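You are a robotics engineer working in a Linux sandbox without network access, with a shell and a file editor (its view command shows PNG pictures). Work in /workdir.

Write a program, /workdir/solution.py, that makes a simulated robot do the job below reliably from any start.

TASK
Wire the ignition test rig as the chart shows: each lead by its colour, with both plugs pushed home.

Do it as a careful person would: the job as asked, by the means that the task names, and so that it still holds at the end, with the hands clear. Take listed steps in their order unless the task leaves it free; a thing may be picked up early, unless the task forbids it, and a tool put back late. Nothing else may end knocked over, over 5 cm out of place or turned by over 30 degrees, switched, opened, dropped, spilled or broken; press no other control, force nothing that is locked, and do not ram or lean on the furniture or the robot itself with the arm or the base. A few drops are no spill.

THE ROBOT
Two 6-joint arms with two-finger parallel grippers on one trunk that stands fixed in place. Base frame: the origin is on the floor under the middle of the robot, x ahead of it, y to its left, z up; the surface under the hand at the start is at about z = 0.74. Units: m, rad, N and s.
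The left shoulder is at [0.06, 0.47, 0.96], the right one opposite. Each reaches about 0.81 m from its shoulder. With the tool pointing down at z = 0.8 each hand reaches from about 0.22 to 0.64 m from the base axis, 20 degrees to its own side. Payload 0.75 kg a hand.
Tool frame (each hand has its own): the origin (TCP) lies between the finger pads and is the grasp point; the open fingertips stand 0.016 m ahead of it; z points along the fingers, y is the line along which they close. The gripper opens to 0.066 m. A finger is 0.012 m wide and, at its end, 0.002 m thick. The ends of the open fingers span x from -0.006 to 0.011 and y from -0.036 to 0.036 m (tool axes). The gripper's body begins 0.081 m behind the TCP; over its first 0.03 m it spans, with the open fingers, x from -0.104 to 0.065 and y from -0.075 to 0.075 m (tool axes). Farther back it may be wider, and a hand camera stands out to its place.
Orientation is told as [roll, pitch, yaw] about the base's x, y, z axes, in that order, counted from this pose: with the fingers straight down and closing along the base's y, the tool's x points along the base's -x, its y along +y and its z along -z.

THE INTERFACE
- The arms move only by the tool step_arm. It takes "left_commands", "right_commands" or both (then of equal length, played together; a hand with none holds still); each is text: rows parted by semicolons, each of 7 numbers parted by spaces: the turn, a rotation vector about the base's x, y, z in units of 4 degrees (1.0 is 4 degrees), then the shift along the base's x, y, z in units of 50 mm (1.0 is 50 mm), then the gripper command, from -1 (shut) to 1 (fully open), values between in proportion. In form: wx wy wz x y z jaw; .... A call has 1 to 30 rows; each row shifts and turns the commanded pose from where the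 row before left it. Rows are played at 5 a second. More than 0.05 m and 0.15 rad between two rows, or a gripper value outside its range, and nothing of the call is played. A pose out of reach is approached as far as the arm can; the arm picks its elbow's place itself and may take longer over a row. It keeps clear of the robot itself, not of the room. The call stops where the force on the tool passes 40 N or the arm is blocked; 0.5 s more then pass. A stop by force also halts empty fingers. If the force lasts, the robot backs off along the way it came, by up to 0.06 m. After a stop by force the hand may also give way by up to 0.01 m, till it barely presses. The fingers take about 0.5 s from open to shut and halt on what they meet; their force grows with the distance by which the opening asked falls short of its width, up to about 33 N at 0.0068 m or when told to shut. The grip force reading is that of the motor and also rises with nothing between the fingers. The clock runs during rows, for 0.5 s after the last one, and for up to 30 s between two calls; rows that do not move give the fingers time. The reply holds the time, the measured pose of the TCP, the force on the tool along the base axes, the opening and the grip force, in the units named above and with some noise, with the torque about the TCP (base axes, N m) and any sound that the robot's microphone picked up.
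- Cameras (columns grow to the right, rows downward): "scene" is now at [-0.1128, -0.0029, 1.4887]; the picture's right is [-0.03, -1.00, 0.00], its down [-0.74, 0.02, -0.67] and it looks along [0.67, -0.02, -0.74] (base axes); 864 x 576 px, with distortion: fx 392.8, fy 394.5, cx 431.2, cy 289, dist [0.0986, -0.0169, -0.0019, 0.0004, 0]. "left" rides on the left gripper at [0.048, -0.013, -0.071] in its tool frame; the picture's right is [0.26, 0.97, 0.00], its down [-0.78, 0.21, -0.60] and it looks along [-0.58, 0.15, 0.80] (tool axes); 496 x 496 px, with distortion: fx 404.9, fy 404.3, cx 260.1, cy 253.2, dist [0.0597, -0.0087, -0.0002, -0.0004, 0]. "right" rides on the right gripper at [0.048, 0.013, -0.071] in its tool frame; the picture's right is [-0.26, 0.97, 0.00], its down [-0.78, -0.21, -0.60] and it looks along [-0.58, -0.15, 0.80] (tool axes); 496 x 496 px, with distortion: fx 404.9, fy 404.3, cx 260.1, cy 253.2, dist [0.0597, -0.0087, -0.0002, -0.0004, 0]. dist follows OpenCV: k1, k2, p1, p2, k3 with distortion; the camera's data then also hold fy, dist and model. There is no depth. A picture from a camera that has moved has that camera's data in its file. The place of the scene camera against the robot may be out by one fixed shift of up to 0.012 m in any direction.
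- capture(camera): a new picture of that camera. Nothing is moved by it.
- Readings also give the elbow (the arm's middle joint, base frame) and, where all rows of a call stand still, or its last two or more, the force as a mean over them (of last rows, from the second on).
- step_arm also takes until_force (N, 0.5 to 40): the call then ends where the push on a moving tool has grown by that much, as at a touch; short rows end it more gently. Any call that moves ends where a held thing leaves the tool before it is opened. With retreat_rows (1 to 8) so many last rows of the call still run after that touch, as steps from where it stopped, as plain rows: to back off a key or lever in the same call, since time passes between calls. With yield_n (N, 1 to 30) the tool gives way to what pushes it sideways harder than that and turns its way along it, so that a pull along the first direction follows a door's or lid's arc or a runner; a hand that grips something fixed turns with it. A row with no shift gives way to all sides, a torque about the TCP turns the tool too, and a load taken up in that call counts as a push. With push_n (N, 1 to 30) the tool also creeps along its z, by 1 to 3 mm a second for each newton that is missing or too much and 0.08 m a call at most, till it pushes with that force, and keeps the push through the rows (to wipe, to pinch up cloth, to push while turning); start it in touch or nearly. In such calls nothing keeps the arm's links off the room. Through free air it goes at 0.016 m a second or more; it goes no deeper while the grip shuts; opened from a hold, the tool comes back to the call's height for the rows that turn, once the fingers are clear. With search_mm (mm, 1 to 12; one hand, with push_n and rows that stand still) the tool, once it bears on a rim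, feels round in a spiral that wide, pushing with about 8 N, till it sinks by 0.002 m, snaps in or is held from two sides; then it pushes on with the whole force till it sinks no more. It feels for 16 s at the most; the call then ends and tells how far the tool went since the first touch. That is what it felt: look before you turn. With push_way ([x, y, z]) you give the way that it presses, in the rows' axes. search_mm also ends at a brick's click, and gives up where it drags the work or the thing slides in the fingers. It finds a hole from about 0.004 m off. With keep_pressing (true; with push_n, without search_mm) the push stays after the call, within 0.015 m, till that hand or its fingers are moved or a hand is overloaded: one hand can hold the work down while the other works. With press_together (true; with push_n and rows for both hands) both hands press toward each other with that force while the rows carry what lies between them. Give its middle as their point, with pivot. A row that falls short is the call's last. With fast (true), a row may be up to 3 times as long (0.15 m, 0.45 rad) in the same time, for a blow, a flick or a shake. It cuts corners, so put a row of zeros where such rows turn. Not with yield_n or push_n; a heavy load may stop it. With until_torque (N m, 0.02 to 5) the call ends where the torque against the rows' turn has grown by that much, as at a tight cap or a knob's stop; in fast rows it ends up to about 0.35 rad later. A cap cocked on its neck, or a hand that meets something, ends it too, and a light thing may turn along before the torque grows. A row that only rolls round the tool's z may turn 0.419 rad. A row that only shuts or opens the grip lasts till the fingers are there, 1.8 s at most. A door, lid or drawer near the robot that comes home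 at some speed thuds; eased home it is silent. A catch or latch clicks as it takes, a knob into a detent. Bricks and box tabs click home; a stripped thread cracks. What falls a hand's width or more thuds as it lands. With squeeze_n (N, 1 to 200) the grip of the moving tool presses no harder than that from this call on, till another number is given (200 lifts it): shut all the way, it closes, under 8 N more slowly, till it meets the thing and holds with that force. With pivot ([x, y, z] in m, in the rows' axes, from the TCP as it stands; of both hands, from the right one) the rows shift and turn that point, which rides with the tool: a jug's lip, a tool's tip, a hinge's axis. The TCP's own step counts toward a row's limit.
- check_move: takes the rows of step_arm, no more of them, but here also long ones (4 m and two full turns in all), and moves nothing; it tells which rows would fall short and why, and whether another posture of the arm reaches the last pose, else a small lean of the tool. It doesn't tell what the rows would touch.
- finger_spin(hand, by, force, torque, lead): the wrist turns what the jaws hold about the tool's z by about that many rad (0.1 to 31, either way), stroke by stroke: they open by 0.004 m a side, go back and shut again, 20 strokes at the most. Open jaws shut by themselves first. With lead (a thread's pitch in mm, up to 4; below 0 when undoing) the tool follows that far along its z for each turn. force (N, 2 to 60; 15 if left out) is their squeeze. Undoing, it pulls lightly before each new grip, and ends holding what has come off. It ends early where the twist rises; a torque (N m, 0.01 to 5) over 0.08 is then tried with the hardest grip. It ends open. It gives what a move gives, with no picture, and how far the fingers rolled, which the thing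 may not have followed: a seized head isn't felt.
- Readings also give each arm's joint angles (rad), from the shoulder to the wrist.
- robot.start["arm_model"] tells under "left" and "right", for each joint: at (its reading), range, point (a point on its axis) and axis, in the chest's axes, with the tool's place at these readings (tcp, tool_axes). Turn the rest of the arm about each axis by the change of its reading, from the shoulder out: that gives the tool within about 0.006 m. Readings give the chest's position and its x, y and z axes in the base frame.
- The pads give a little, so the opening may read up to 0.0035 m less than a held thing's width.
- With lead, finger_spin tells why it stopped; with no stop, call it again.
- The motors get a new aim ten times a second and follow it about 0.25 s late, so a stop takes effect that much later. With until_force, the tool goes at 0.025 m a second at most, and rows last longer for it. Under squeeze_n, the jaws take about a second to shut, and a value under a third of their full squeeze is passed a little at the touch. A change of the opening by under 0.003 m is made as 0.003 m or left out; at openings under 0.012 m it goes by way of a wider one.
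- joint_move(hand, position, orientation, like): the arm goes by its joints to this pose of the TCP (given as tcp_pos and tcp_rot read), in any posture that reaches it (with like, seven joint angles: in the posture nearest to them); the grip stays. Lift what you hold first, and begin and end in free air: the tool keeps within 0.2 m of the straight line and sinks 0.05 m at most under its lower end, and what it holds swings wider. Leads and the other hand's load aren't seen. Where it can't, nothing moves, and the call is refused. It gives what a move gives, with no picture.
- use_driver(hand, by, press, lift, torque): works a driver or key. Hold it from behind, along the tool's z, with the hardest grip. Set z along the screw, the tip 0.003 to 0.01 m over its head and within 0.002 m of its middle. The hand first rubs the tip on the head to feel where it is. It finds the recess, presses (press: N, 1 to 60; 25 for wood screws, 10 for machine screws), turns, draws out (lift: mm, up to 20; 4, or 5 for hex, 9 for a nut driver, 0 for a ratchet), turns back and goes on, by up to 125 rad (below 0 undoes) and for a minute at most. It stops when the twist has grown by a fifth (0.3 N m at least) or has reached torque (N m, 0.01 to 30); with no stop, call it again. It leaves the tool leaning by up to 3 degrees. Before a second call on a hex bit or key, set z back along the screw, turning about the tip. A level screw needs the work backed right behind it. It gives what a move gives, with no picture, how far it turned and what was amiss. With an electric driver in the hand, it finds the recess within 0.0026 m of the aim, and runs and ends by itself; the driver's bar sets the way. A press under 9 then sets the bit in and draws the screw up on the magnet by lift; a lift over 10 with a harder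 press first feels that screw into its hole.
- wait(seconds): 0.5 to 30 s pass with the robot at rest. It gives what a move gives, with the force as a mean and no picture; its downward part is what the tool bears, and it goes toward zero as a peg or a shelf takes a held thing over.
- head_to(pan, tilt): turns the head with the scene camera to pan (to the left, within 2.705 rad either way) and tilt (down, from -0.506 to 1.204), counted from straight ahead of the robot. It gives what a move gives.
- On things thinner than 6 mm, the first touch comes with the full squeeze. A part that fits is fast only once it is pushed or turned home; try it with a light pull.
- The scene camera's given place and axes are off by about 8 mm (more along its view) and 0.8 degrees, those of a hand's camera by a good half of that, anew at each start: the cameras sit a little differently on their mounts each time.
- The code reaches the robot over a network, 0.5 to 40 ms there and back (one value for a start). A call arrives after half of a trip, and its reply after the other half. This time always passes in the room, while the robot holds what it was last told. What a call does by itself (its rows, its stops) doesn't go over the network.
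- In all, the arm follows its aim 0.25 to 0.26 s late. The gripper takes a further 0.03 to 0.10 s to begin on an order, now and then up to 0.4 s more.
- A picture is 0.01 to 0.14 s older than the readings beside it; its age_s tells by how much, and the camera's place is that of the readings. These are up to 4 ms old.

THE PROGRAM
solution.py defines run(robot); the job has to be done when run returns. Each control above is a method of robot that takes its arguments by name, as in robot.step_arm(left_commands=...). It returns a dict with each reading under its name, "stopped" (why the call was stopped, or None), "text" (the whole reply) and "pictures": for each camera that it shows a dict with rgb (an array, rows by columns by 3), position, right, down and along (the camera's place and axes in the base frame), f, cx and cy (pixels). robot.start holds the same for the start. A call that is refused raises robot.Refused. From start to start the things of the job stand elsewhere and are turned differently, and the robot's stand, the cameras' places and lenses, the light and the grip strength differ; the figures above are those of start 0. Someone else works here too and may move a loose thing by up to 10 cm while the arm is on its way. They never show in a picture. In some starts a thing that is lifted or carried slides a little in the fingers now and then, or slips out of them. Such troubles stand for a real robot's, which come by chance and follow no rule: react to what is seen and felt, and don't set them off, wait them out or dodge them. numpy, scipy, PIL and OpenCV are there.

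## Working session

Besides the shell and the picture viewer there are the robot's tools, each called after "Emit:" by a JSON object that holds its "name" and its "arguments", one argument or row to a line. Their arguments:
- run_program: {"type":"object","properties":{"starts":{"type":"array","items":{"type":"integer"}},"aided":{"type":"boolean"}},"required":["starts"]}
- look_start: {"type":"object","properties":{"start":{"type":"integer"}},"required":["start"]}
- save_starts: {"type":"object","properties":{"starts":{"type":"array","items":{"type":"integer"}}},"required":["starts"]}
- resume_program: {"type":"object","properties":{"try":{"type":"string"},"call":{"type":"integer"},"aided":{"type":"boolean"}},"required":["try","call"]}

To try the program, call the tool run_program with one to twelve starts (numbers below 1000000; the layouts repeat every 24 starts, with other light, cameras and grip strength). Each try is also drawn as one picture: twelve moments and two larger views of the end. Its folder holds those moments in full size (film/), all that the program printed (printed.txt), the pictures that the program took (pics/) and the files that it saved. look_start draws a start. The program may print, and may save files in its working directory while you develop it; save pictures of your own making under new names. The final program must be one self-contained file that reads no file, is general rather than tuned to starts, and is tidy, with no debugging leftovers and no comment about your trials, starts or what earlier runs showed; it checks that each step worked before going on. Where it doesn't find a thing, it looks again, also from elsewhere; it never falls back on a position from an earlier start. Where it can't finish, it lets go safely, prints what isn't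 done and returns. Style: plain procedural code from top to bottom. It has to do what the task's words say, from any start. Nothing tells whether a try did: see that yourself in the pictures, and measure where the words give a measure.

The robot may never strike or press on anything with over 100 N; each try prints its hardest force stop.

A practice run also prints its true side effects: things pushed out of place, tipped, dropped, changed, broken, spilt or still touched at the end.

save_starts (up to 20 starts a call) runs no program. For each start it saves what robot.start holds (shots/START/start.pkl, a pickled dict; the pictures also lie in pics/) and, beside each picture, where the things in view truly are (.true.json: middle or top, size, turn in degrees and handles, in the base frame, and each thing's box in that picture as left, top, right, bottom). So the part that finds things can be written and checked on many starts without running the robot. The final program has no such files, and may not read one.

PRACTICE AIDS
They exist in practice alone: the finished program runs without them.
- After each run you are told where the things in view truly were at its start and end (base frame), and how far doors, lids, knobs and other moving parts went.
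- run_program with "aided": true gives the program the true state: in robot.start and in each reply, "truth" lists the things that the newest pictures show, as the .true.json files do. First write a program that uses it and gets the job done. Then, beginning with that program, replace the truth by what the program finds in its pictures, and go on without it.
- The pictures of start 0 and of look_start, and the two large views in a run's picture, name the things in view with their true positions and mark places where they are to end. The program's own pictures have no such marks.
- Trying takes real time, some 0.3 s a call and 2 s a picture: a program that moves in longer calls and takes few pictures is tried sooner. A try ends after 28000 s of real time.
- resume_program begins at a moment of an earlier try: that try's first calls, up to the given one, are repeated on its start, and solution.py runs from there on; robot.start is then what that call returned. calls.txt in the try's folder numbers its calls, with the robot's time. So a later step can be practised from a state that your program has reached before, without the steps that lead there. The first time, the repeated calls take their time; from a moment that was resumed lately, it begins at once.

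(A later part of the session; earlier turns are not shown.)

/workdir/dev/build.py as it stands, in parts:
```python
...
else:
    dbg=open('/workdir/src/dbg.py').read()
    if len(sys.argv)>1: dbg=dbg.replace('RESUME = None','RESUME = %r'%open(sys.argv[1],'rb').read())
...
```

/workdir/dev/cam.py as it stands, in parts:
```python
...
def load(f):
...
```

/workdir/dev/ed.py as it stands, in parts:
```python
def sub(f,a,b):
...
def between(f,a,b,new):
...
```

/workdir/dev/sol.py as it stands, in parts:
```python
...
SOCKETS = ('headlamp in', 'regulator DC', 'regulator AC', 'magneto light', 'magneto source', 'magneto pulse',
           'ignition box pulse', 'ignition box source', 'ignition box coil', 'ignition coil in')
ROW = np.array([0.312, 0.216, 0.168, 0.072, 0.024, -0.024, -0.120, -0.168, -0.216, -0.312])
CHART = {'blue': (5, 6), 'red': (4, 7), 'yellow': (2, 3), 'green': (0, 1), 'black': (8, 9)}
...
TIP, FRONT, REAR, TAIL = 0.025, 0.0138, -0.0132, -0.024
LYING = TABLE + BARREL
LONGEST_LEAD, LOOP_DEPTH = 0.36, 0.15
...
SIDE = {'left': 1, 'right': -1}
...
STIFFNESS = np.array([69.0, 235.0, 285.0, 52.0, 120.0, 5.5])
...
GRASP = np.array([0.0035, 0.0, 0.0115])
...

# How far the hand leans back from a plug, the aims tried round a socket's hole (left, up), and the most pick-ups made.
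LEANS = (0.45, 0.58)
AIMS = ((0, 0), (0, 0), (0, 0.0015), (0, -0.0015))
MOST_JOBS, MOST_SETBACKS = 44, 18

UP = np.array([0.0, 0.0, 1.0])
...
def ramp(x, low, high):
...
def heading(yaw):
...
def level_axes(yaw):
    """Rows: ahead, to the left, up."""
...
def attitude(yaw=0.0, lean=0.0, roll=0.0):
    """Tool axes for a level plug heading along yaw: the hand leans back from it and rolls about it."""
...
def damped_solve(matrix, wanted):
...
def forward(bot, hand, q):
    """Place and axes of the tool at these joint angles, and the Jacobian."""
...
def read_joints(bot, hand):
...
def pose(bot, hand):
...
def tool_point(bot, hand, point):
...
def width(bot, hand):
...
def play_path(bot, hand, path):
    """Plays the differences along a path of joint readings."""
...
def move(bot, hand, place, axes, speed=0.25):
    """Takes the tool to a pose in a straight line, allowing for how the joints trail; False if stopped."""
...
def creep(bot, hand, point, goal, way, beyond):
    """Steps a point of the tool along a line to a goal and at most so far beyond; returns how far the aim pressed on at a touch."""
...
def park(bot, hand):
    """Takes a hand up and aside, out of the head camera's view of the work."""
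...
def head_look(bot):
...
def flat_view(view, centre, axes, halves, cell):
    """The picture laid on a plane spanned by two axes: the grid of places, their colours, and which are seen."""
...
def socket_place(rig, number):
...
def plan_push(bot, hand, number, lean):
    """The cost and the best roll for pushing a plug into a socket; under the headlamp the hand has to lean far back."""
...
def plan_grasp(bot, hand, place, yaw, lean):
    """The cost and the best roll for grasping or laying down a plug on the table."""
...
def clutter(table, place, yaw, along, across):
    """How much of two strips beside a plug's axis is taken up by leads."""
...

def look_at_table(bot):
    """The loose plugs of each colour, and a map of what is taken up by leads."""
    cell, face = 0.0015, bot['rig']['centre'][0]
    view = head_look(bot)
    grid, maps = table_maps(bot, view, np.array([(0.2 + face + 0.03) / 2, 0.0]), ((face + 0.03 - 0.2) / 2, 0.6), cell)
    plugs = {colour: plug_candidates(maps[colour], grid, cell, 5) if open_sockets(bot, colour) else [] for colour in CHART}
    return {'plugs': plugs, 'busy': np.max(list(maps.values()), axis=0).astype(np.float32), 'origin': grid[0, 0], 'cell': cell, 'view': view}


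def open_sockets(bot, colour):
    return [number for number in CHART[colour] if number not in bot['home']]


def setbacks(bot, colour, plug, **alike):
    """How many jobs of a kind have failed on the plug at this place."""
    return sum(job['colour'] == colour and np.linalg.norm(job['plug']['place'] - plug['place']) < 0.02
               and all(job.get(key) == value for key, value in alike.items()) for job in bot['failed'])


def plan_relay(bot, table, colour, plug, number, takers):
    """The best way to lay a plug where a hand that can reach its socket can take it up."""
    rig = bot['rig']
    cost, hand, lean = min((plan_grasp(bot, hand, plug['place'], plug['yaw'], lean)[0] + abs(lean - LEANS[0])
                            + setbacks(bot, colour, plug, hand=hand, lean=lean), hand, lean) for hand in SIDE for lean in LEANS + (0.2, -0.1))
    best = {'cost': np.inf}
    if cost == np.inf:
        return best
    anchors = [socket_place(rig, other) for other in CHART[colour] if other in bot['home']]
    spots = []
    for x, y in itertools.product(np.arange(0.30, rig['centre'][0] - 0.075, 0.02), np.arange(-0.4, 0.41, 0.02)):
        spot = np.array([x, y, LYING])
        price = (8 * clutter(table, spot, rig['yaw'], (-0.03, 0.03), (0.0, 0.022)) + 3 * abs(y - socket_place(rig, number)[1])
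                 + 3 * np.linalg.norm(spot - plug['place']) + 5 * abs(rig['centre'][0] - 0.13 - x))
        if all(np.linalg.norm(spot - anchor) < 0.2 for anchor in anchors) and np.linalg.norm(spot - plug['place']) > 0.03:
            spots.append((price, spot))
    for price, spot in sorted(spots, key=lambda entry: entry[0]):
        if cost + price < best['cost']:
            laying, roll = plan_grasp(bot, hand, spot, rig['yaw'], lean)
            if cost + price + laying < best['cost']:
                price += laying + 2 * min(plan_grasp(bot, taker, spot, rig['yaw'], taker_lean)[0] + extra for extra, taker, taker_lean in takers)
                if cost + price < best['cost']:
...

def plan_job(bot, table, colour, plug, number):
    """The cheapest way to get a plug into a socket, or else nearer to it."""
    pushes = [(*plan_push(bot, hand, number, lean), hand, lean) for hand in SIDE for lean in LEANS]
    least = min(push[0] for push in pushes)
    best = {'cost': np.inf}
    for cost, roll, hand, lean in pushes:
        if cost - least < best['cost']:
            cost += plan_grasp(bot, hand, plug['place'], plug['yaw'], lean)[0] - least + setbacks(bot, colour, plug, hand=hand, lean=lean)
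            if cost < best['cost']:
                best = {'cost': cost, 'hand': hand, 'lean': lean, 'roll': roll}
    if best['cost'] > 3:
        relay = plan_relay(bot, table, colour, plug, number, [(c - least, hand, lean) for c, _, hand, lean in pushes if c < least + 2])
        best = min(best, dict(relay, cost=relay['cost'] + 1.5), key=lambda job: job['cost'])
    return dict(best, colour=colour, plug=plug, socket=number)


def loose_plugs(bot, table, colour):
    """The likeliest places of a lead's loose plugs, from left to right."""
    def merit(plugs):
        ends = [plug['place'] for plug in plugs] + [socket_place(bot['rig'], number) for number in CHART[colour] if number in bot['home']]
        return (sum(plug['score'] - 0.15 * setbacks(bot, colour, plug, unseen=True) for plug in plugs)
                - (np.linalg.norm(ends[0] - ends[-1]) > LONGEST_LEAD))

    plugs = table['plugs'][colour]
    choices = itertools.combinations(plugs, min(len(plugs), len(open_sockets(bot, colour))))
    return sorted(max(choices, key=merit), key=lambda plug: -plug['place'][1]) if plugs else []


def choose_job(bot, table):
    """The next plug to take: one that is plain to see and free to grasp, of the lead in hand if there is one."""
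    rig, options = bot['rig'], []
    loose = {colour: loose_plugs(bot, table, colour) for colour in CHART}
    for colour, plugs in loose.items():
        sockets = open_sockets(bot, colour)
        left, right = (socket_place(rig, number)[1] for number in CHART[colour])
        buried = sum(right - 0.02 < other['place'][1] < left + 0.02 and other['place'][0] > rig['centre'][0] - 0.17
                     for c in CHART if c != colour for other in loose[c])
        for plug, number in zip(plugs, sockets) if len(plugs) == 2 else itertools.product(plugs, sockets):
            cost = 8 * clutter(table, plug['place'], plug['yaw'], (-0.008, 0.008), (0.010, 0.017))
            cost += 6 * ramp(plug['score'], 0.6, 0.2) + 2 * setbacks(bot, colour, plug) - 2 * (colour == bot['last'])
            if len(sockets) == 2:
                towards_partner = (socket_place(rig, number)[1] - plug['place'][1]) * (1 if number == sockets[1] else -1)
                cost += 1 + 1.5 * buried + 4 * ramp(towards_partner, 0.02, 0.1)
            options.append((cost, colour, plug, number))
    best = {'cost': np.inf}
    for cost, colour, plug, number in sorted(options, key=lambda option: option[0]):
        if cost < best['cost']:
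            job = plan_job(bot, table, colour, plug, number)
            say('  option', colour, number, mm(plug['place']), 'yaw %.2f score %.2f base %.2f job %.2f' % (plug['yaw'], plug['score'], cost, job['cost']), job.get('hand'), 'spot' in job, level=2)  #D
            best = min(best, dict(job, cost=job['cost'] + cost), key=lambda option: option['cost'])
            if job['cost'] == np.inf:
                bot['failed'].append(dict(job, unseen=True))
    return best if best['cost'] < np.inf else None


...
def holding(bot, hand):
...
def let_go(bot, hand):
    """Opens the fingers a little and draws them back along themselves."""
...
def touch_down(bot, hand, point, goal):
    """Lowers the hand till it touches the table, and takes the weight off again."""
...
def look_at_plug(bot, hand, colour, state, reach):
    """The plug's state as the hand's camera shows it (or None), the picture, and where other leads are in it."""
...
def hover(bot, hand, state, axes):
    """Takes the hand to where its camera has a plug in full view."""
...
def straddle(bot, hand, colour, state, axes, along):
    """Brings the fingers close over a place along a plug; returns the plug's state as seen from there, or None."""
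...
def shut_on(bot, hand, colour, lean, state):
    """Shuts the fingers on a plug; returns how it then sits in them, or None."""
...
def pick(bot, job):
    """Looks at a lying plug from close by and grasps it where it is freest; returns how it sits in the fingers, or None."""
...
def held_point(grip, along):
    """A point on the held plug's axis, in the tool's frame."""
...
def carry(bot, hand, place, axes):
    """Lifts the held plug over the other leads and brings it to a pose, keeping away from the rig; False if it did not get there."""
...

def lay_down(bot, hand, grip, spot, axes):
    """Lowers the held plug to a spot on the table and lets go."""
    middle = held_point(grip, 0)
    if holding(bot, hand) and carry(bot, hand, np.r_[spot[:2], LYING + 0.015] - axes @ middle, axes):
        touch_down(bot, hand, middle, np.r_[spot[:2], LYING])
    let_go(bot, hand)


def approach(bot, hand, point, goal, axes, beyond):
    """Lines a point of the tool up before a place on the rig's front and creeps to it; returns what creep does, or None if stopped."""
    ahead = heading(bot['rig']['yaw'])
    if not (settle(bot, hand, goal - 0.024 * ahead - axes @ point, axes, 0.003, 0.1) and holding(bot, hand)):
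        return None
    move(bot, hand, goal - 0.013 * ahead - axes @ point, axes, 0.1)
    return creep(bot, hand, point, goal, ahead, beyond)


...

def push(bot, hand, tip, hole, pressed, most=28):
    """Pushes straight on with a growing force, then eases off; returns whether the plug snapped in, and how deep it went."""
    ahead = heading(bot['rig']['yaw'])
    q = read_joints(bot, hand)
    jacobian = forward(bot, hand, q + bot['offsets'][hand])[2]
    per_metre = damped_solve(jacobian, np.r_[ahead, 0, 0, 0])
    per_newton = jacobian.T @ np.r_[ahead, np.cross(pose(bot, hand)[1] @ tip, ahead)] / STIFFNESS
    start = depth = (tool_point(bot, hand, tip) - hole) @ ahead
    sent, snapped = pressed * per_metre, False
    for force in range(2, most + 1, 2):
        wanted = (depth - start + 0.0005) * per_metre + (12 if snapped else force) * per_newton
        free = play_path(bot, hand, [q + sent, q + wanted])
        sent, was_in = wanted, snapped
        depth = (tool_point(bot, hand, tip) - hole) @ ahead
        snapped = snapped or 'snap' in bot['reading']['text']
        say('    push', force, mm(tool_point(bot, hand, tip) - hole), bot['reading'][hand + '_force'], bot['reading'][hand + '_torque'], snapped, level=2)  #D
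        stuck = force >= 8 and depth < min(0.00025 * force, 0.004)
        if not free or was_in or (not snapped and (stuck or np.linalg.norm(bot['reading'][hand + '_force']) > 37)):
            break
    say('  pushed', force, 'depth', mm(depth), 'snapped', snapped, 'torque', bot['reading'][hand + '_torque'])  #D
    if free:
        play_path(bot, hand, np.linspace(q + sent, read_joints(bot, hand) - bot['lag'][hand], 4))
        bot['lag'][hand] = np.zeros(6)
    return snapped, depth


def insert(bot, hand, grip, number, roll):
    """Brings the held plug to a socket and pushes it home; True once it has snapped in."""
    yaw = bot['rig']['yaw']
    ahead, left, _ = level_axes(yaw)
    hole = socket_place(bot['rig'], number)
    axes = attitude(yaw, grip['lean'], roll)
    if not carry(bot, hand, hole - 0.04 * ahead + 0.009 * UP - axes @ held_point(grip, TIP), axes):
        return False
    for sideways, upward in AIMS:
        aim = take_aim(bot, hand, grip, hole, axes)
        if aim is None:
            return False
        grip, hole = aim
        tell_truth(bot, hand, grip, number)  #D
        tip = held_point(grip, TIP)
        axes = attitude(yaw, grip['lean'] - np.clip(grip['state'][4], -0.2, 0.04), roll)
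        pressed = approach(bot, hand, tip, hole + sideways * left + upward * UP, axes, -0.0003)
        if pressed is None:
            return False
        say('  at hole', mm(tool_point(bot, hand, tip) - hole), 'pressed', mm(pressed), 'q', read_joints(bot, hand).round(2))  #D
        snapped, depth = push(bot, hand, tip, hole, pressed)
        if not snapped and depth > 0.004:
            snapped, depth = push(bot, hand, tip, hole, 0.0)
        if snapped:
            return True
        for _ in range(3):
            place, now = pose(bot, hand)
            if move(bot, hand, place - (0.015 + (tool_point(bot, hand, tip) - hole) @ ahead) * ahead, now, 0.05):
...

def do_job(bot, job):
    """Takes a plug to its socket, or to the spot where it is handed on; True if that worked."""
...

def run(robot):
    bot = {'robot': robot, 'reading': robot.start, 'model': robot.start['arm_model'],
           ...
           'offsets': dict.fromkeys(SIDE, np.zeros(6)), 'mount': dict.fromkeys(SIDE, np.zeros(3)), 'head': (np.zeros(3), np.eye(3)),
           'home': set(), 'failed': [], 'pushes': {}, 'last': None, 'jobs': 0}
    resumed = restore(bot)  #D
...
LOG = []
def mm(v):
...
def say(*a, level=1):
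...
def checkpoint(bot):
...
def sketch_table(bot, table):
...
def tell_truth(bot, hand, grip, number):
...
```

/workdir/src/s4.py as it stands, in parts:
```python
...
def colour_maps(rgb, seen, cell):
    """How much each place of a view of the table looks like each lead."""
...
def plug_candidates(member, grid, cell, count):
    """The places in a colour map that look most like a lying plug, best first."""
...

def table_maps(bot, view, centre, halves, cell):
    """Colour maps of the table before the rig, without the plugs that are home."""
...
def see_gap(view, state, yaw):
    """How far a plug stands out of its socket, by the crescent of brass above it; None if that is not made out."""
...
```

```bash
cd /workdir/dev && cat > p9.py <<'E'
from ed import *
sub('s4.py','''def table_maps(bot, view, centre, halves, cell):''','''def filled_sockets(rig, view):
    """The sockets that a head picture shows with a plug of the right colour in them."""
    cell, axes = 0.001, level_axes(rig['yaw'])
    grid, rgb, seen = flat_view(view, rig['centre'] - 0.06 * axes[0], axes, (0.07, 0.36), cell)
    barrels = {colour: ndimage.uniform_filter(member, (21, 7)) for colour, member in colour_maps(rgb, seen, cell).items()}
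    return {number for colour in CHART for number in CHART[colour]
            if barrels[colour][np.linalg.norm(grid - socket_place(rig, number) + FRONT * axes[0], axis=-1) < 0.004].max() > 0.5}


def table_maps(bot, view, centre, halves, cell):''')
between('s5.py','def look_at_table(bot):','def plan_job(','''def look_at_table(bot):
    """Notes which sockets are filled; returns the loose plugs of each colour, and a map of what is taken up by leads."""
    cell, (face, middle, _) = 0.0015, bot['rig']['centre']
    view = head_look(bot)
    bot['home'] = filled_sockets(bot['rig'], view)
    grid, maps = table_maps(bot, view, np.array([(0.2 + face + 0.03) / 2, middle]), ((face + 0.03 - 0.2) / 2, 0.6), cell)
    plugs = {colour: plug_candidates(maps[colour], grid, cell, 5) if open_sockets(bot, colour) else [] for colour in CHART}
    return {'plugs': plugs, 'busy': np.max(list(maps.values()), axis=0).astype(np.float32), 'origin': grid[0, 0], 'cell': cell, 'view': view}


def open_sockets(bot, colour):
    return [number for number in CHART[colour] if number not in bot['home']]


def along_row(rig, place):
    return (place - rig['centre']) @ heading(rig['yaw'] + np.pi / 2)


def in_loop(rig, colour, place):
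    """Whether a plug at this place would be covered by a lead's loop once that is wired."""
    left, right = ROW[list(CHART[colour])]
    return right - 0.02 < along_row(rig, place) < left + 0.02 and (rig['centre'] - place) @ heading(rig['yaw']) < LOOP_DEPTH + 0.025


def setbacks(bot, colour, plug, **alike):
    """How many jobs of a kind have failed on the plug at this place."""
    return sum(job['colour'] == colour and np.linalg.norm(job['plug']['place'] - plug['place']) < 0.02
               and all(job.get(key) == value for key, value in alike.items()) for job in bot['failed'])


def pushers(bot, number):
    """The ways to push a plug into a socket, each with what it costs more than the best: cost, roll, hand and lean."""
    ways = sorted((*plan_push(bot, hand, number, lean), hand, lean) for hand in SIDE for lean in LEANS)
    return [(cost - ways[0][0], *way) for cost, *way in ways if cost < np.inf]


def plan_relay(bot, table, colour, plug, number, goal, keenness):
    """The best way to lay a plug near a place along the row, where a hand that can reach its socket can take it up."""
    rig, best = bot['rig'], {'cost': np.inf}
    takers = [way for way in pushers(bot, number) if way[0] < 2]
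    anchors = [socket_place(rig, other) for other in CHART[colour] if other in bot['home']]
    wired = [other for other in CHART if other != colour and not open_sockets(bot, other)]
    spots = []
    for back, along in itertools.product(np.arange(0.08, 0.21, 0.02), np.arange(-0.52, 0.521, 0.02)):
        spot = np.r_[(rig['centre'] + [-back, along, 0] @ level_axes(rig['yaw']))[:2], LYING]
        price = (8 * clutter(table, spot, rig['yaw'], (-0.03, 0.03), (0.0, 0.026)) + keenness * abs(along - goal) + 5 * abs(back - 0.12)
                 + 3 * np.linalg.norm(spot - plug['place']) + 0.5 * any(in_loop(rig, other, spot) for other in wired))
        if spot[0] > 0.31 and all(np.linalg.norm(spot - anchor) < 0.2 for anchor in anchors) and np.linalg.norm(spot - plug['place']) > 0.03:
            spots.append((price, spot))
    spots.sort(key=lambda entry: entry[0])
    for hand in SIDE:
        cost, lean = min((plan_grasp(bot, hand, plug['place'], plug['yaw'], lean)[0] + abs(lean - LEANS[0])
                          + setbacks(bot, colour, plug, hand=hand, lean=lean), lean) for lean in LEANS + (0.2, -0.1))
        for price, spot in spots:
            if cost + price < best['cost']:
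                laying, roll = plan_grasp(bot, hand, spot, rig['yaw'], lean)
                if cost + price + laying < best['cost']:
                    price += laying + 2 * min(plan_grasp(bot, taker, spot, rig['yaw'], tilt)[0] + extra for extra, _, taker, tilt in takers)
                    if cost + price < best['cost']:
                        best = {'cost': cost + price, 'hand': hand, 'lean': lean, 'spot': spot, 'roll': roll}
    return best


''')
between('s5.py','def plan_job(','def loose_plugs(','''def plan_job(bot, table, colour, plug, number):
    """The cheapest way to get a plug into a socket, or else nearer to it."""
    best = {'cost': np.inf}
    for cost, roll, hand, lean in pushers(bot, number):
        if cost < best['cost']:
            cost += plan_grasp(bot, hand, plug['place'], plug['yaw'], lean)[0] + setbacks(bot, colour, plug, hand=hand, lean=lean)
            if cost < best['cost']:
                best = {'cost': cost, 'hand': hand, 'lean': lean, 'roll': roll}
    if best['cost'] > 3:
        relay = plan_relay(bot, table, colour, plug, number, ROW[number], 3)
        best = min(best, dict(relay, cost=relay['cost'] + 1.5), key=lambda job: job['cost'])
    return best


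''')
between('s5.py','def choose_job(',None,'''def out_of_order(bot, loose, colour):
    """A plug of a loose lead that lies among the leads of inner sockets, and the place along the row beyond them; or None."""
    inner = [other for other in list(CHART)[:list(CHART).index(colour)] if open_sockets(bot, other)]
    if len(loose[colour]) < 2 or not inner or bot['moved'].count(colour) >= 5:
        return None
    side = np.sign(ROW[list(CHART[colour])].sum())
    taken = [along for other in inner for along in [*ROW[list(CHART[other])], *(along_row(bot['rig'], plug['place']) for plug in loose[other])]]
    edge = min(max(side * along for along in taken), 0.39)
    astray = [plug for plug in loose[colour][::int(side)] if side * along_row(bot['rig'], plug['place']) < edge + 0.025]
    return (astray[0], side * (edge + 0.07 * len(astray) - 0.015)) if astray else None


def choose_job(bot, table):
    """The next plug to take. The leads are first put in the order of their sockets, so that no loop comes to lie on a loose plug."""
    rig, options = bot['rig'], []
    loose = {colour: loose_plugs(bot, table, colour) for colour in CHART}

    def trouble(colour, plug):
        return (8 * clutter(table, plug['place'], plug['yaw'], (-0.008, 0.008), (0.010, 0.017)) + 6 * ramp(plug['score'], 0.6, 0.2)
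                + 2 * setbacks(bot, colour, plug) - 2 * (colour == bot['last']))

    for rank, (colour, plugs) in enumerate(loose.items()):
        sockets = open_sockets(bot, colour)
        astray = out_of_order(bot, loose, colour)
        if astray:
            plug, goal = astray
            options.append((trouble(colour, plug) - 12 - 2 * min(rank, 3), colour, plug, sockets[int(goal < 0)], goal))
        buried = sum(in_loop(rig, colour, plug['place']) for other in CHART if other != colour for plug in loose[other])
        for plug, number in zip(plugs, sockets) if len(plugs) == 2 else itertools.product(plugs, sockets):
            cost = trouble(colour, plug)
            if len(sockets) == 2:
                towards_partner = (ROW[number] - along_row(rig, plug['place'])) * (1 if number == sockets[1] else -1)
                cost += 1 + 0.5 * rank + 4 * buried + 4 * ramp(towards_partner, 0.02, 0.1)
            options.append((cost, colour, plug, number, None))
    best = {'cost': np.inf}
    for cost, colour, plug, number, goal in sorted(options, key=lambda option: option[0]):
        if cost < best['cost']:
            job = plan_job(bot, table, colour, plug, number) if goal is None else plan_relay(bot, table, colour, plug, number, goal, 25)
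            job.update(cost=job['cost'] + cost, colour=colour, plug=plug, socket=number)
            say('  option', colour, number, mm(plug['place']), 'yaw %.2f score %.2f base %.2f job %.2f' % (plug['yaw'], plug['score'], cost, job['cost'] - cost), job.get('hand'), mm(job['spot']) if 'spot' in job else '', goal, level=2)  #D
            best = min(best, job, key=lambda option: option['cost'])
            if job['cost'] == np.inf:
                bot['failed'].append(dict(job, unseen=True))
    return best if best['cost'] < np.inf else None


''')
between('s6.py','def push(','def insert(','''def work_plug(bot, hand, tip, hole, sense, pressed=0.0):
    """Pushes the held plug in (sense 1) or pulls it out (-1) with a growing force, rocking it if it binds, and eases off.

    Returns whether it snapped in or came out, and how deep its pin then is."""
    ways, q = level_axes(bot['rig']['yaw']), read_joints(bot, hand)
    jacobian = forward(bot, hand, q + bot['offsets'][hand])[2]
    per_metre = damped_solve(jacobian, np.r_[ways[0], 0, 0, 0])
    per_newton = np.hstack([ways, np.cross(pose(bot, hand)[1] @ tip, ways)]) @ jacobian / STIFFNESS
    start = depth = (tool_point(bot, hand, tip) - hole) @ ways[0]
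    sent, done = pressed * per_metre, False
    for force in (2, 4, 6, 8, 10, 12, 14, 16, 18, 20, 22, 24, 26, 28) if sense > 0 else (8, 12, 16, 19, 22, 25, 28, 31, 34):
        rocking = np.array(ROCKING) * min(force / 2 - 6, 7) if force > 16 and not done else np.zeros((1, 2))
        wanted = [(depth - start + 0.0005 * sense) * per_metre + np.r_[12 if done else sense * force, sway] @ per_newton for sway in rocking]
        free = play_path(bot, hand, q + np.array([sent] + wanted))
        sent, was_done = wanted[-1], done
        depth = (tool_point(bot, hand, tip) - hole) @ ways[0]
        done = done or ('snap' in bot['reading']['text'] if sense > 0 else depth < 0.002)
        say('    push', sense * force, mm(tool_point(bot, hand, tip) - hole), bot['reading'][hand + '_force'], bot['reading'][hand + '_torque'], done, level=2)  #D
        note_stiffness(bot, hand, q + sent, free, force, depth)  #D
        missed = sense > 0 and force >= 8 and depth < min(0.00025 * force, 0.004)
        if not free or was_done or (sense < 0 if done else missed or np.linalg.norm(bot['reading'][hand + '_force']) > 37):
            break
    say('  pushed', sense * force, 'depth', mm(depth), 'snapped', done, 'torque', bot['reading'][hand + '_torque'])  #D
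    if free:
        play_path(bot, hand, np.linspace(q + sent, read_joints(bot, hand) - bot['lag'][hand], 4))
        bot['lag'][hand] = np.zeros(6)
    return done, depth


def withdraw(bot, hand, tip, hole):
    """Takes the held plug back from a socket; False if it stays in."""
    ahead = heading(bot['rig']['yaw'])
    if (tool_point(bot, hand, tip) - hole) @ ahead > 0.004 and not any(work_plug(bot, hand, tip, hole, -1)[0] for _ in range(2)):
        return False
    place, axes = pose(bot, hand)
    return move(bot, hand, place - (0.015 + (tool_point(bot, hand, tip) - hole) @ ahead) * ahead, axes, 0.05)


''')
between('s6.py',"        snapped, depth = push(bot, hand, tip, hole, pressed)","def do_job(","""        snapped, depth = work_plug(bot, hand, tip, hole, 1, pressed)
        if not snapped and depth > 0.004:
            snapped, depth = work_plug(bot, hand, tip, hole, 1)
        if snapped or depth > 0.0095 or not withdraw(bot, hand, tip, hole):
            return True
        if depth > 0.004:
            break
    return False


""")
sub('s6.py','pushes it home; True once it has snapped in."""','pushes it home; True if it is left in the socket."""')
sub('s6.py',"""        tell_truth(bot, hand, grip, number)  #D
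""","""        tell_truth(bot, hand, grip, number)  #D
        if not -0.25 < grip['state'][4] < 0.14:
            return False
""")
between('s6.py',"def do_job(","def run(robot)",'''def put_aside(bot, hand, grip, number):
    """Lays the held plug on the table before its socket."""
    rig = bot['rig']
    spot = socket_place(rig, number) - 0.11 * heading(rig['yaw'])
    lay_down(bot, hand, grip, spot, attitude(rig['yaw'], grip['lean'], plan_grasp(bot, hand, spot, rig['yaw'], grip['lean'])[1]))


def do_job(bot, job):
    """Takes a plug to its socket, or to the spot where it is to wait; True if that worked."""
    hand = job['hand']
    grip = pick(bot, job)
    if grip is None:
        return False
    if 'spot' in job:
        bot['moved'].append(job['colour'])
        return lay_down(bot, hand, grip, job['spot'], attitude(bot['rig']['yaw'], job['lean'], job['roll']))
    if 0.009 < width(bot, hand) < 0.0112 and insert(bot, hand, grip, job['socket'], job['roll']):
        let_go(bot, hand)
        return True
    put_aside(bot, hand, grip, job['socket'])
    return False


def inspect(bot, number, colour):
    """Looks closely at a plug in its socket; True if it is home. Else it is pushed again or, if that has not helped, taken out."""
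    rig = bot['rig']
    _, roll, hand, lean = pushers(bot, number)[0]
    park(bot, 'left' if hand == 'right' else 'right')
    axes = attitude(rig['yaw'], lean, roll)
    hole = socket_place(rig, number)
    seated = np.r_[hole - FRONT * heading(rig['yaw']), rig['yaw'], 0.0]
    if not hover(bot, hand, seated, axes):
        return False
    say('INSPECT', number, colour, hand)  #D
    state, view, _ = look_at_plug(bot, hand, colour, seated, 0.014)
    if state is None:
        return False
    gap = see_gap(view, state, rig['yaw'])
    if gap is not None and gap < 0.0009:
        return True
    state = straddle(bot, hand, colour, state, axes, 0.0)
    if state is None:
        return False
    creep(bot, hand, GRASP, state[:3], -UP, -0.0005)
    grip = shut_on(bot, hand, colour, lean, state)
    if grip is None:
        return False
    bot['pushed again'].append(number)
    tip = held_point(grip, TIP)
    hole = tool_point(bot, hand, tip) - 0.009 * heading(rig['yaw'])
    if bot['pushed again'].count(number) % 3 == 0 and gap is not None and withdraw(bot, hand, tip, hole):
        put_aside(bot, hand, grip, number)
    else:
        work_plug(bot, hand, tip, hole, 1)
        let_go(bot, hand)
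    return False


def wire(bot):
    """Seats plug after plug; returns the sockets whose plugs were at last seen to be home."""
    colours = {number: colour for colour, numbers in CHART.items() for number in numbers}
    for _ in range(6):
        while True:
            checkpoint(bot)  #D
            table = look_at_table(bot)
            sketch_table(bot, table)  #D
            if len(bot['home']) == len(SOCKETS) or len(bot['failed']) >= MOST_SETBACKS or bot['jobs'] >= MOST_JOBS:
                break
            bot['jobs'] += 1
            job = choose_job(bot, table)
            if job is not None:
                say('JOB', job['colour'], job['socket'], job['hand'], 'lean', job['lean'], 'roll', job['roll'], 'from', mm(job['plug']['place']), 'yaw %.2f score %.2f' % (job['plug']['yaw'], job['plug']['score']), 'cost %.1f' % job['cost'], 'relay to %s' % mm(job['spot']) if 'spot' in job else '')  #D
                bot['last'] = job['colour']
                if not do_job(bot, job):
                    say('SETBACK')  #D
                    bot['failed'].append(job)
        confirmed = {number for number in sorted(bot['home']) if inspect(bot, number, colours[number])}
        if confirmed == bot['home']:
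            break
    return confirmed


''')
sub('s6.py',"'pushes': {}, 'last': None, 'jobs': 0}","'moved': [], 'pushed again': [], 'pushes': {}, 'last': None, 'jobs': 0}")
between('s6.py',"def lay_down(","def approach(",'''def lay_down(bot, hand, grip, spot, axes):
    """Lowers the held plug to a spot on the table and lets go; False if it did not get there."""
    middle = held_point(grip, 0)
    arrived = holding(bot, hand) and carry(bot, hand, np.r_[spot[:2], LYING + 0.015] - axes @ middle, axes)
    if arrived:
        touch_down(bot, hand, middle, np.r_[spot[:2], LYING])
    elif holding(bot, hand):
        touch_down(bot, hand, middle, np.r_[tool_point(bot, hand, middle)[:2], LYING])
    let_go(bot, hand)
    return arrived


''')
sub('s0.py',"MOST_JOBS, MOST","ROCKING = ((0, -1), (0, -1), (0.5, -0.7), (0.6, 0), (0.5, 0.7), (0, 1), (0, 1), (-0.5, 0.7), (-0.6, 0), (-0.5, -0.7), (0, 0))\nMOST_JOBS, MOST")
sub('s0.py',"the aims tried round a socket's hole (left, up), and the most pick-ups made.","the aims tried round a socket's hole and the side loads that rock a plug (left, up),\n# and the most pick-ups made.")
open('/workdir/src/dbg.py','a').write('''
def note_stiffness(bot, hand, sent, free, force, depth):
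    r = bot['reading']; q = read_joints(bot, hand)
    if force == 2: LOG.append([hand, bot['calls']])
    if free and LOG and force <= 16: LOG[-1].append((sent - q, -forward(bot, hand, q)[2].T @ np.r_[r[hand + '_force'], r[hand + '_torque']]))
    pickle.dump(LOG, open('stiff.pkl', 'wb'))
''')
E
python3 p9.py && python3 build.py && cat > t31.py <<'E'
# plan the sorting moves on saved first head views
import sys,pickle,glob,time; sys.path.insert(0,'/workdir/dev')
import sol; from sol import *
sol.say=lambda *a,**k:print('    ',*a)
for r in sorted(glob.glob('/workdir/runs/024*')):
    st=pickle.load(open(sorted(glob.glob(r+'/state*'))[0],'rb')); st.update(reading={'chest position':[0,0,0.96]},moved=[],pushes={})
    v=pickle.load(open(sorted(glob.glob(r+'/t*.pkl'))[0],'rb'))[0]; v['rgb']=v['rgb'].astype(np.float32); v['clear']=np.ones(v['rgb'].shape[:2],np.float32)
    sol.head_look=lambda b:v
    t=time.time(); table=look_at_table(st); job=choose_job(st,table); print(r[14:],mm(st['rig']['centre']),job['colour'],job['hand'],job['lean'],job['roll'],mm(job.get('spot',0)),'%.1f s'%(time.time()-t))
E
python3 t31.py
```

```text
       option green 0 [368.0, 17.4, 746.0] yaw -0.13 score 0.72 base -18.00 job 1.83 left [314.2, 351.7, 746.0] 0.41033244356745197
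       option black 9 [390.5, -222.6, 746.0] yaw 0.00 score 0.56 base -17.47 job 1.10 right [324.6, -488.5, 746.0] -0.44602352390672406
024_start12 [469.6, -50.1, 766.0] black right 0.45 0 [324.6, -488.5, 746.0] 2.5 s
       option black 9 [390.5, -116.6, 746.0] yaw 0.13 score 0.71 base -18.00 job 1.59 right [329.8, -392.3, 746.0] -0.4061079923709707
       option green 0 [393.5, 199.9, 746.0] yaw 0.26 score 0.73 base -17.99 job 1.29 left [315.7, 447.8, 746.0] 0.4359668820631533
024_start24 [512.6, 6.4, 766.0] green left 0.45 0 [315.7, 447.8, 746.0] 2.9 s
       option black 9 [404.0, -71.1, 746.0] yaw -0.26 score 0.78 base -18.00 job 2.33 right [361.7, -383.9, 746.0] -0.4423528604890666
       option green 0 [494.0, 264.9, 746.0] yaw 0.00 score 0.77 base -17.88 job 2.24 left [386.3, 435.9, 746.0] 0.3736859905235674
024_start33 [564.2, 54.9, 766.0] black right 0.45 -0.1 [361.7, -383.9, 746.0] 4.6 s
       option green 0 [435.5, 232.5, 746.0] yaw 0.00 score 0.74 base -17.87 job 1.29 left [320.5, 493.3, 746.0] 0.47458910506904123
024_start7 [512.7, 18.0, 766.0] green left 0.45 0 [320.5, 493.3, 746.0] 2.6 s
```

```bash
cd /workdir; wc -l src/*.py; cat src/s0.py src/s5.py
```

```text
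   45 src/dbg.py
   91 src/s0.py
  181 src/s1.py
  139 src/s2.py
  184 src/s3.py
  217 src/s4.py
  194 src/s5.py
  330 src/s6.py
 1381 total
"""Wires the ignition test rig: five coloured leads, ten plugs pushed home.

The socket row is found with the head camera and then surveyed with both hand cameras, which also
calibrates the arms. Each plug is then found, picked up, aimed by sight and pushed in till it snaps.
"""
import itertools
import pickle, time, os  #D

import cv2
import numpy as np
from scipy import ndimage
from scipy.optimize import least_squares
from scipy.spatial.transform import Rotation

# The rig's sockets from left to right, their places along its front, and the chart from the middle of the row outward.
SOCKETS = ('headlamp in', 'regulator DC', 'regulator AC', 'magneto light', 'magneto source', 'magneto pulse',
           'ignition box pulse', 'ignition box source', 'ignition box coil', 'ignition coil in')
ROW = np.array([0.312, 0.216, 0.168, 0.072, 0.024, -0.024, -0.120, -0.168, -0.216, -0.312])
CHART = {'blue': (5, 6), 'red': (4, 7), 'yellow': (2, 3), 'green': (0, 1), 'black': (8, 9)}
HUES = {'red': 3.0, 'yellow': 54.0, 'green': 141.0, 'blue': -141.0}

# Sizes in metres. A plug is measured along its axis from its middle.
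TABLE, SOCKET_HEIGHT, BLOCK_TOP, PARTS_TOP = 0.74, 0.766, 0.812, 0.905
RING, BARREL, PIN = 0.0076, 0.006, 0.0017
TIP, FRONT, REAR, TAIL = 0.025, 0.0138, -0.0132, -0.024
LYING = TABLE + BARREL
LONGEST_LEAD, LOOP_DEPTH = 0.36, 0.15

# The arms: the joints that move, how far each trails its aim (rad), and its stiffness (N m / rad).
SIDE = {'left': 1, 'right': -1}
JOINTS = [0, 1, 3, 4, 5, 6]
PLAY = np.array([0.001, 0.012, 0.0045, 0.001, 0.001, 0.001])
STIFFNESS = np.array([69.0, 235.0, 285.0, 52.0, 120.0, 5.5])

# The grippers, in the tool's frame.
FULL_OPENING, LOOK_OPENING, NARROW_OPENING = 0.066, 0.036, 0.021
FINGER_FRONT, FINGER_REAR, FINGER_END = -0.0014, 0.0085, 0.016
GRASP = np.array([0.0035, 0.0, 0.0115])
SIGHT = np.array([-0.007, 0.0, 0.072])

# Survey looks of the left hand (the right one mirrors them): place along the row, yaw, lean, roll, distance.
SURVEY = ((0.27, 0.0, 0.3, 0.0, 0.15), (0.19, 0.4, 0.6, 0.1, 0.08), (0.19, -0.1, 0.4, -0.1, 0.07),
          (0.12, -0.4, 0.35, -0.2, 0.13), (0.025, 0.0, 0.4, -0.35, 0.1), (-0.02, -0.3, 0.6, -0.3, 0.12))

# How far the hand leans back from a plug, the aims tried round a socket's hole and the side loads that rock a plug (left, up),
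# and the most pick-ups made.
LEANS = (0.45, 0.58)
AIMS = ((0, 0), (0, 0), (0, 0.0015), (0, -0.0015))
ROCKING = ((0, -1), (0, -1), (0.5, -0.7), (0.6, 0), (0.5, 0.7), (0, 1), (0, 1), (-0.5, 0.7), (-0.6, 0), (-0.5, -0.7), (0, 0))
MOST_JOBS, MOST_SETBACKS = 44, 18

UP = np.array([0.0, 0.0, 1.0])
FINGERS_DOWN = np.diag([-1.0, 1.0, -1.0])


# Geometry

def unit(v):
    return v / np.linalg.norm(v, axis=-1, keepdims=True)


def ramp(x, low, high):
    return np.clip((x - low) / (high - low), 0, 1)


def wrap(angle):
    return (angle + np.pi) % (2 * np.pi) - np.pi


def heading(yaw):
    return np.array([np.cos(yaw), np.sin(yaw), 0.0])


def level_axes(yaw):
    """Rows: ahead, to the left, up."""
    return np.array([heading(yaw), heading(yaw + np.pi / 2), UP])


def attitude(yaw=0.0, lean=0.0, roll=0.0):
    """Tool axes for a level plug heading along yaw: the hand leans back from it and rolls about it."""
    return Rotation.from_euler('yxz', [-lean, roll, yaw]).as_matrix() @ FINGERS_DOWN


def turn_between(a, b):
    return cv2.Rodrigues(b @ a.T)[0].ravel()


def damped_solve(matrix, wanted):
    return np.linalg.solve(matrix.T @ matrix + 1e-5 * np.eye(matrix.shape[1]), matrix.T @ wanted)


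# Choosing hands and postures

def effort(bot, hand, place, axes, elbow):
    """How awkward a pose is for an arm that should keep its elbow bent so much: 0 if easy, infinite if out of reach."""
    shoulder = np.array(bot['model'][hand]['point'][1]) + bot['reading']['chest position']
    if np.linalg.norm(place - 0.2 * axes[:, 2] - shoulder) > 0.6:
        return np.inf
    q, works = posture(bot, hand, place, axes)
    if not works or q[2] < 0.45:
        return np.inf
    wrist = min(abs(q[4]), abs(q[4] - bot['offsets'][hand][4]))
    return (max(elbow - q[2], 0) / 0.12) ** 2 + (max(0.32 - wrist, 0) / 0.12) ** 2


def clearance(bot, place, axes):
    """The least gap between the gripper and the rig."""
    fingers = [finger_corners(side, NARROW_OPENING, length) for side in (1, -1) for length in (0.015, 0.03, 0.045, 0.06)]
    body = list(itertools.product((-0.104, 0.065), (-0.075, 0.075), (-0.081, -0.11)))
    points = place + np.vstack(fingers + [body]) @ axes.T
    behind = (points - bot['rig']['centre']) @ heading(bot['rig']['yaw'])
    return min(np.maximum(-behind, points[:, 2] - BLOCK_TOP).min(), np.maximum(0.042 - behind, points[:, 2] - PARTS_TOP).min())


def plan_push(bot, hand, number, lean):
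    """The cost and the best roll for pushing a plug into a socket; under the headlamp the hand has to lean far back."""
    key = (hand, number, lean)
    if SOCKETS[number] == 'headlamp in' and lean < max(LEANS):
        return np.inf, 0.0
    if key not in bot['pushes']:
        rig, options = bot['rig'], []
        for roll in np.array([0, -0.15, 0.15, -0.3, 0.3, -0.45, -0.6]) * SIDE[hand]:
            axes = attitude(rig['yaw'], lean, roll)
            seated = socket_place(rig, number) - FRONT * heading(rig['yaw']) - axes @ GRASP
            cost = max(effort(bot, hand, seated - back * heading(rig['yaw']), axes, 1.0) for back in (0, 0.03))
            options.append((cost + 2 * abs(roll) + 4 * (lean - LEANS[0]), roll))
        bot['pushes'][key] = min(options)
    return bot['pushes'][key]


def plan_grasp(bot, hand, place, yaw, lean):
    """The cost and the best roll for grasping or laying down a plug on the table."""
    best = (np.inf, 0.0)
    for roll in (0, -0.1, 0.1, -0.2, 0.2):
        if 25 * roll ** 2 < best[0]:
            axes = attitude(yaw, lean, roll)
            tcp = np.r_[place[:2], LYING] - axes @ GRASP
            gap = min(clearance(bot, tcp, axes), clearance(bot, tcp + axes @ (GRASP - SIGHT), axes))
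            if gap > 0.002:
                best = min(best, (effort(bot, hand, tcp, axes, 0.7) + 25 * roll ** 2 + 2 * ramp(gap, 0.01, 0.002), roll))
    return best


def clutter(table, place, yaw, along, across):
    """How much of two strips beside a plug's axis is taken up by leads."""
    s, t = np.meshgrid(np.linspace(*along, 9), np.r_[np.linspace(*across, 4), -np.linspace(*across, 4)])
    points = place + s[..., None] * heading(yaw) + t[..., None] * heading(yaw + np.pi / 2)
    return float(sample(table['busy'], ((points - table['origin']) / table['cell'])[..., 1::-1]).mean())


def look_at_table(bot):
    """Notes which sockets are filled; returns the loose plugs of each colour, and a map of what is taken up by leads."""
    cell, (face, middle, _) = 0.0015, bot['rig']['centre']
    view = head_look(bot)
    bot['home'] = filled_sockets(bot['rig'], view)
    grid, maps = table_maps(bot, view, np.array([(0.2 + face + 0.03) / 2, middle]), ((face + 0.03 - 0.2) / 2, 0.6), cell)
    plugs = {colour: plug_candidates(maps[colour], grid, cell, 5) if open_sockets(bot, colour) else [] for colour in CHART}
    return {'plugs': plugs, 'busy': np.max(list(maps.values()), axis=0).astype(np.float32), 'origin': grid[0, 0], 'cell': cell, 'view': view}


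def open_sockets(bot, colour):
    return [number for number in CHART[colour] if number not in bot['home']]


def along_row(rig, place):
    return (place - rig['centre']) @ heading(rig['yaw'] + np.pi / 2)


def in_loop(rig, colour, place):
    """Whether a plug at this place would be covered by a lead's loop once that is wired."""
    left, right = ROW[list(CHART[colour])]
    return right - 0.02 < along_row(rig, place) < left + 0.02 and (rig['centre'] - place) @ heading(rig['yaw']) < LOOP_DEPTH + 0.025


def setbacks(bot, colour, plug, **alike):
    """How many jobs of a kind have failed on the plug at this place."""
    return sum(job['colour'] == colour and np.linalg.norm(job['plug']['place'] - plug['place']) < 0.02
               and all(job.get(key) == value for key, value in alike.items()) for job in bot['failed'])


def pushers(bot, number):
    """The ways to push a plug into a socket, each with what it costs more than the best: cost, roll, hand and lean."""
    ways = sorted((*plan_push(bot, hand, number, lean), hand, lean) for hand in SIDE for lean in LEANS)
    return [(cost - ways[0][0], *way) for cost, *way in ways if cost < np.inf]


def plan_relay(bot, table, colour, plug, number, goal, keenness):
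    """The best way to lay a plug near a place along the row, where a hand that can reach its socket can take it up."""
    rig, best = bot['rig'], {'cost': np.inf}
    takers = [way for way in pushers(bot, number) if way[0] < 2]
    anchors = [socket_place(rig, other) for other in CHART[colour] if other in bot['home']]
    wired = [other for other in CHART if other != colour and not open_sockets(bot, other)]
    spots = []
    for back, along in itertools.product(np.arange(0.08, 0.21, 0.02), np.arange(-0.52, 0.521, 0.02)):
        spot = np.r_[(rig['centre'] + [-back, along, 0] @ level_axes(rig['yaw']))[:2], LYING]
        price = (8 * clutter(table, spot, rig['yaw'], (-0.03, 0.03), (0.0, 0.026)) + keenness * abs(along - goal) + 5 * abs(back - 0.12)
                 + 3 * np.linalg.norm(spot - plug['place']) + 0.5 * any(in_loop(rig, other, spot) for other in wired))
        if spot[0] > 0.31 and all(np.linalg.norm(spot - anchor) < 0.2 for anchor in anchors) and np.linalg.norm(spot - plug['place']) > 0.03:
            spots.append((price, spot))
    spots.sort(key=lambda entry: entry[0])
    for hand in SIDE:
        cost, lean = min((plan_grasp(bot, hand, plug['place'], plug['yaw'], lean)[0] + abs(lean - LEANS[0])
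                          + setbacks(bot, colour, plug, hand=hand, lean=lean), lean) for lean in LEANS + (0.2, -0.1))
        for price, spot in spots:
            if cost + price < best['cost']:
                laying, roll = plan_grasp(bot, hand, spot, rig['yaw'], lean)
                if cost + price + laying < best['cost']:
                    price += laying + 2 * min(plan_grasp(bot, taker, spot, rig['yaw'], tilt)[0] + extra for extra, _, taker, tilt in takers)
                    if cost + price < best['cost']:
                        best = {'cost': cost + price, 'hand': hand, 'lean': lean, 'spot': spot, 'roll': roll}
    return best


def plan_job(bot, table, colour, plug, number):
    """The cheapest way to get a plug into a socket, or else nearer to it."""
    best = {'cost': np.inf}
    for cost, roll, hand, lean in pushers(bot, number):
        if cost < best['cost']:
            cost += plan_grasp(bot, hand, plug['place'], plug['yaw'], lean)[0] + setbacks(bot, colour, plug, hand=hand, lean=lean)
            if cost < best['cost']:
                best = {'cost': cost, 'hand': hand, 'lean': lean, 'roll': roll}
    if best['cost'] > 3:
        relay = plan_relay(bot, table, colour, plug, number, ROW[number], 3)
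        best = min(best, dict(relay, cost=relay['cost'] + 1.5), key=lambda job: job['cost'])
    return best


def loose_plugs(bot, table, colour):
    """The likeliest places of a lead's loose plugs, from left to right."""
    def merit(plugs):
        ends = [plug['place'] for plug in plugs] + [socket_place(bot['rig'], number) for number in CHART[colour] if number in bot['home']]
        return (sum(plug['score'] - 0.15 * setbacks(bot, colour, plug, unseen=True) for plug in plugs)
                - (np.linalg.norm(ends[0] - ends[-1]) > LONGEST_LEAD))

    plugs = table['plugs'][colour]
    choices = itertools.combinations(plugs, min(len(plugs), len(open_sockets(bot, colour))))
    return sorted(max(choices, key=merit), key=lambda plug: -plug['place'][1]) if plugs else []


def out_of_order(bot, loose, colour):
    """A plug of a loose lead that lies among the leads of inner sockets, and the place along the row beyond them; or None."""
    inner = [other for other in list(CHART)[:list(CHART).index(colour)] if open_sockets(bot, other)]
    if len(loose[colour]) < 2 or not inner or bot['moved'].count(colour) >= 5:
        return None
    side = np.sign(ROW[list(CHART[colour])].sum())
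    taken = [along for other in inner for along in [*ROW[list(CHART[other])], *(along_row(bot['rig'], plug['place']) for plug in loose[other])]]
    edge = min(max(side * along for along in taken), 0.39)
    astray = [plug for plug in loose[colour][::int(side)] if side * along_row(bot['rig'], plug['place']) < edge + 0.025]
    return (astray[0], side * (edge + 0.07 * len(astray) - 0.015)) if astray else None


def choose_job(bot, table):
    """The next plug to take. The leads are first put in the order of their sockets, so that no loop comes to lie on a loose plug."""
    rig, options = bot['rig'], []
    loose = {colour: loose_plugs(bot, table, colour) for colour in CHART}

    def trouble(colour, plug):
        return (8 * clutter(table, plug['place'], plug['yaw'], (-0.008, 0.008), (0.010, 0.017)) + 6 * ramp(plug['score'], 0.6, 0.2)
                + 2 * setbacks(bot, colour, plug) - 2 * (colour == bot['last']))

    for rank, (colour, plugs) in enumerate(loose.items()):
        sockets = open_sockets(bot, colour)
        astray = out_of_order(bot, loose, colour)
        if astray:
            plug, goal = astray
            options.append((trouble(colour, plug) - 12 - 2 * min(rank, 3), colour, plug, sockets[int(goal < 0)], goal))
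        buried = sum(in_loop(rig, colour, plug['place']) for other in CHART if other != colour for plug in loose[other])
        for plug, number in zip(plugs, sockets) if len(plugs) == 2 else itertools.product(plugs, sockets):
            cost = trouble(colour, plug)
            if len(sockets) == 2:
                towards_partner = (ROW[number] - along_row(rig, plug['place'])) * (1 if number == sockets[1] else -1)
                cost += 1 + 0.5 * rank + 4 * buried + 4 * ramp(towards_partner, 0.02, 0.1)
            options.append((cost, colour, plug, number, None))
    best = {'cost': np.inf}
    for cost, colour, plug, number, goal in sorted(options, key=lambda option: option[0]):
        if cost < best['cost']:
            job = plan_job(bot, table, colour, plug, number) if goal is None else plan_relay(bot, table, colour, plug, number, goal, 25)
            job.update(cost=job['cost'] + cost, colour=colour, plug=plug, socket=number)
            say('  option', colour, number, mm(plug['place']), 'yaw %.2f score %.2f base %.2f job %.2f' % (plug['yaw'], plug['score'], cost, job['cost'] - cost), job.get('hand'), mm(job['spot']) if 'spot' in job else '', goal, level=2)  #D
            best = min(best, job, key=lambda option: option['cost'])
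            if job['cost'] == np.inf:
                bot['failed'].append(dict(job, unseen=True))
    return best if best['cost'] < np.inf else None
```

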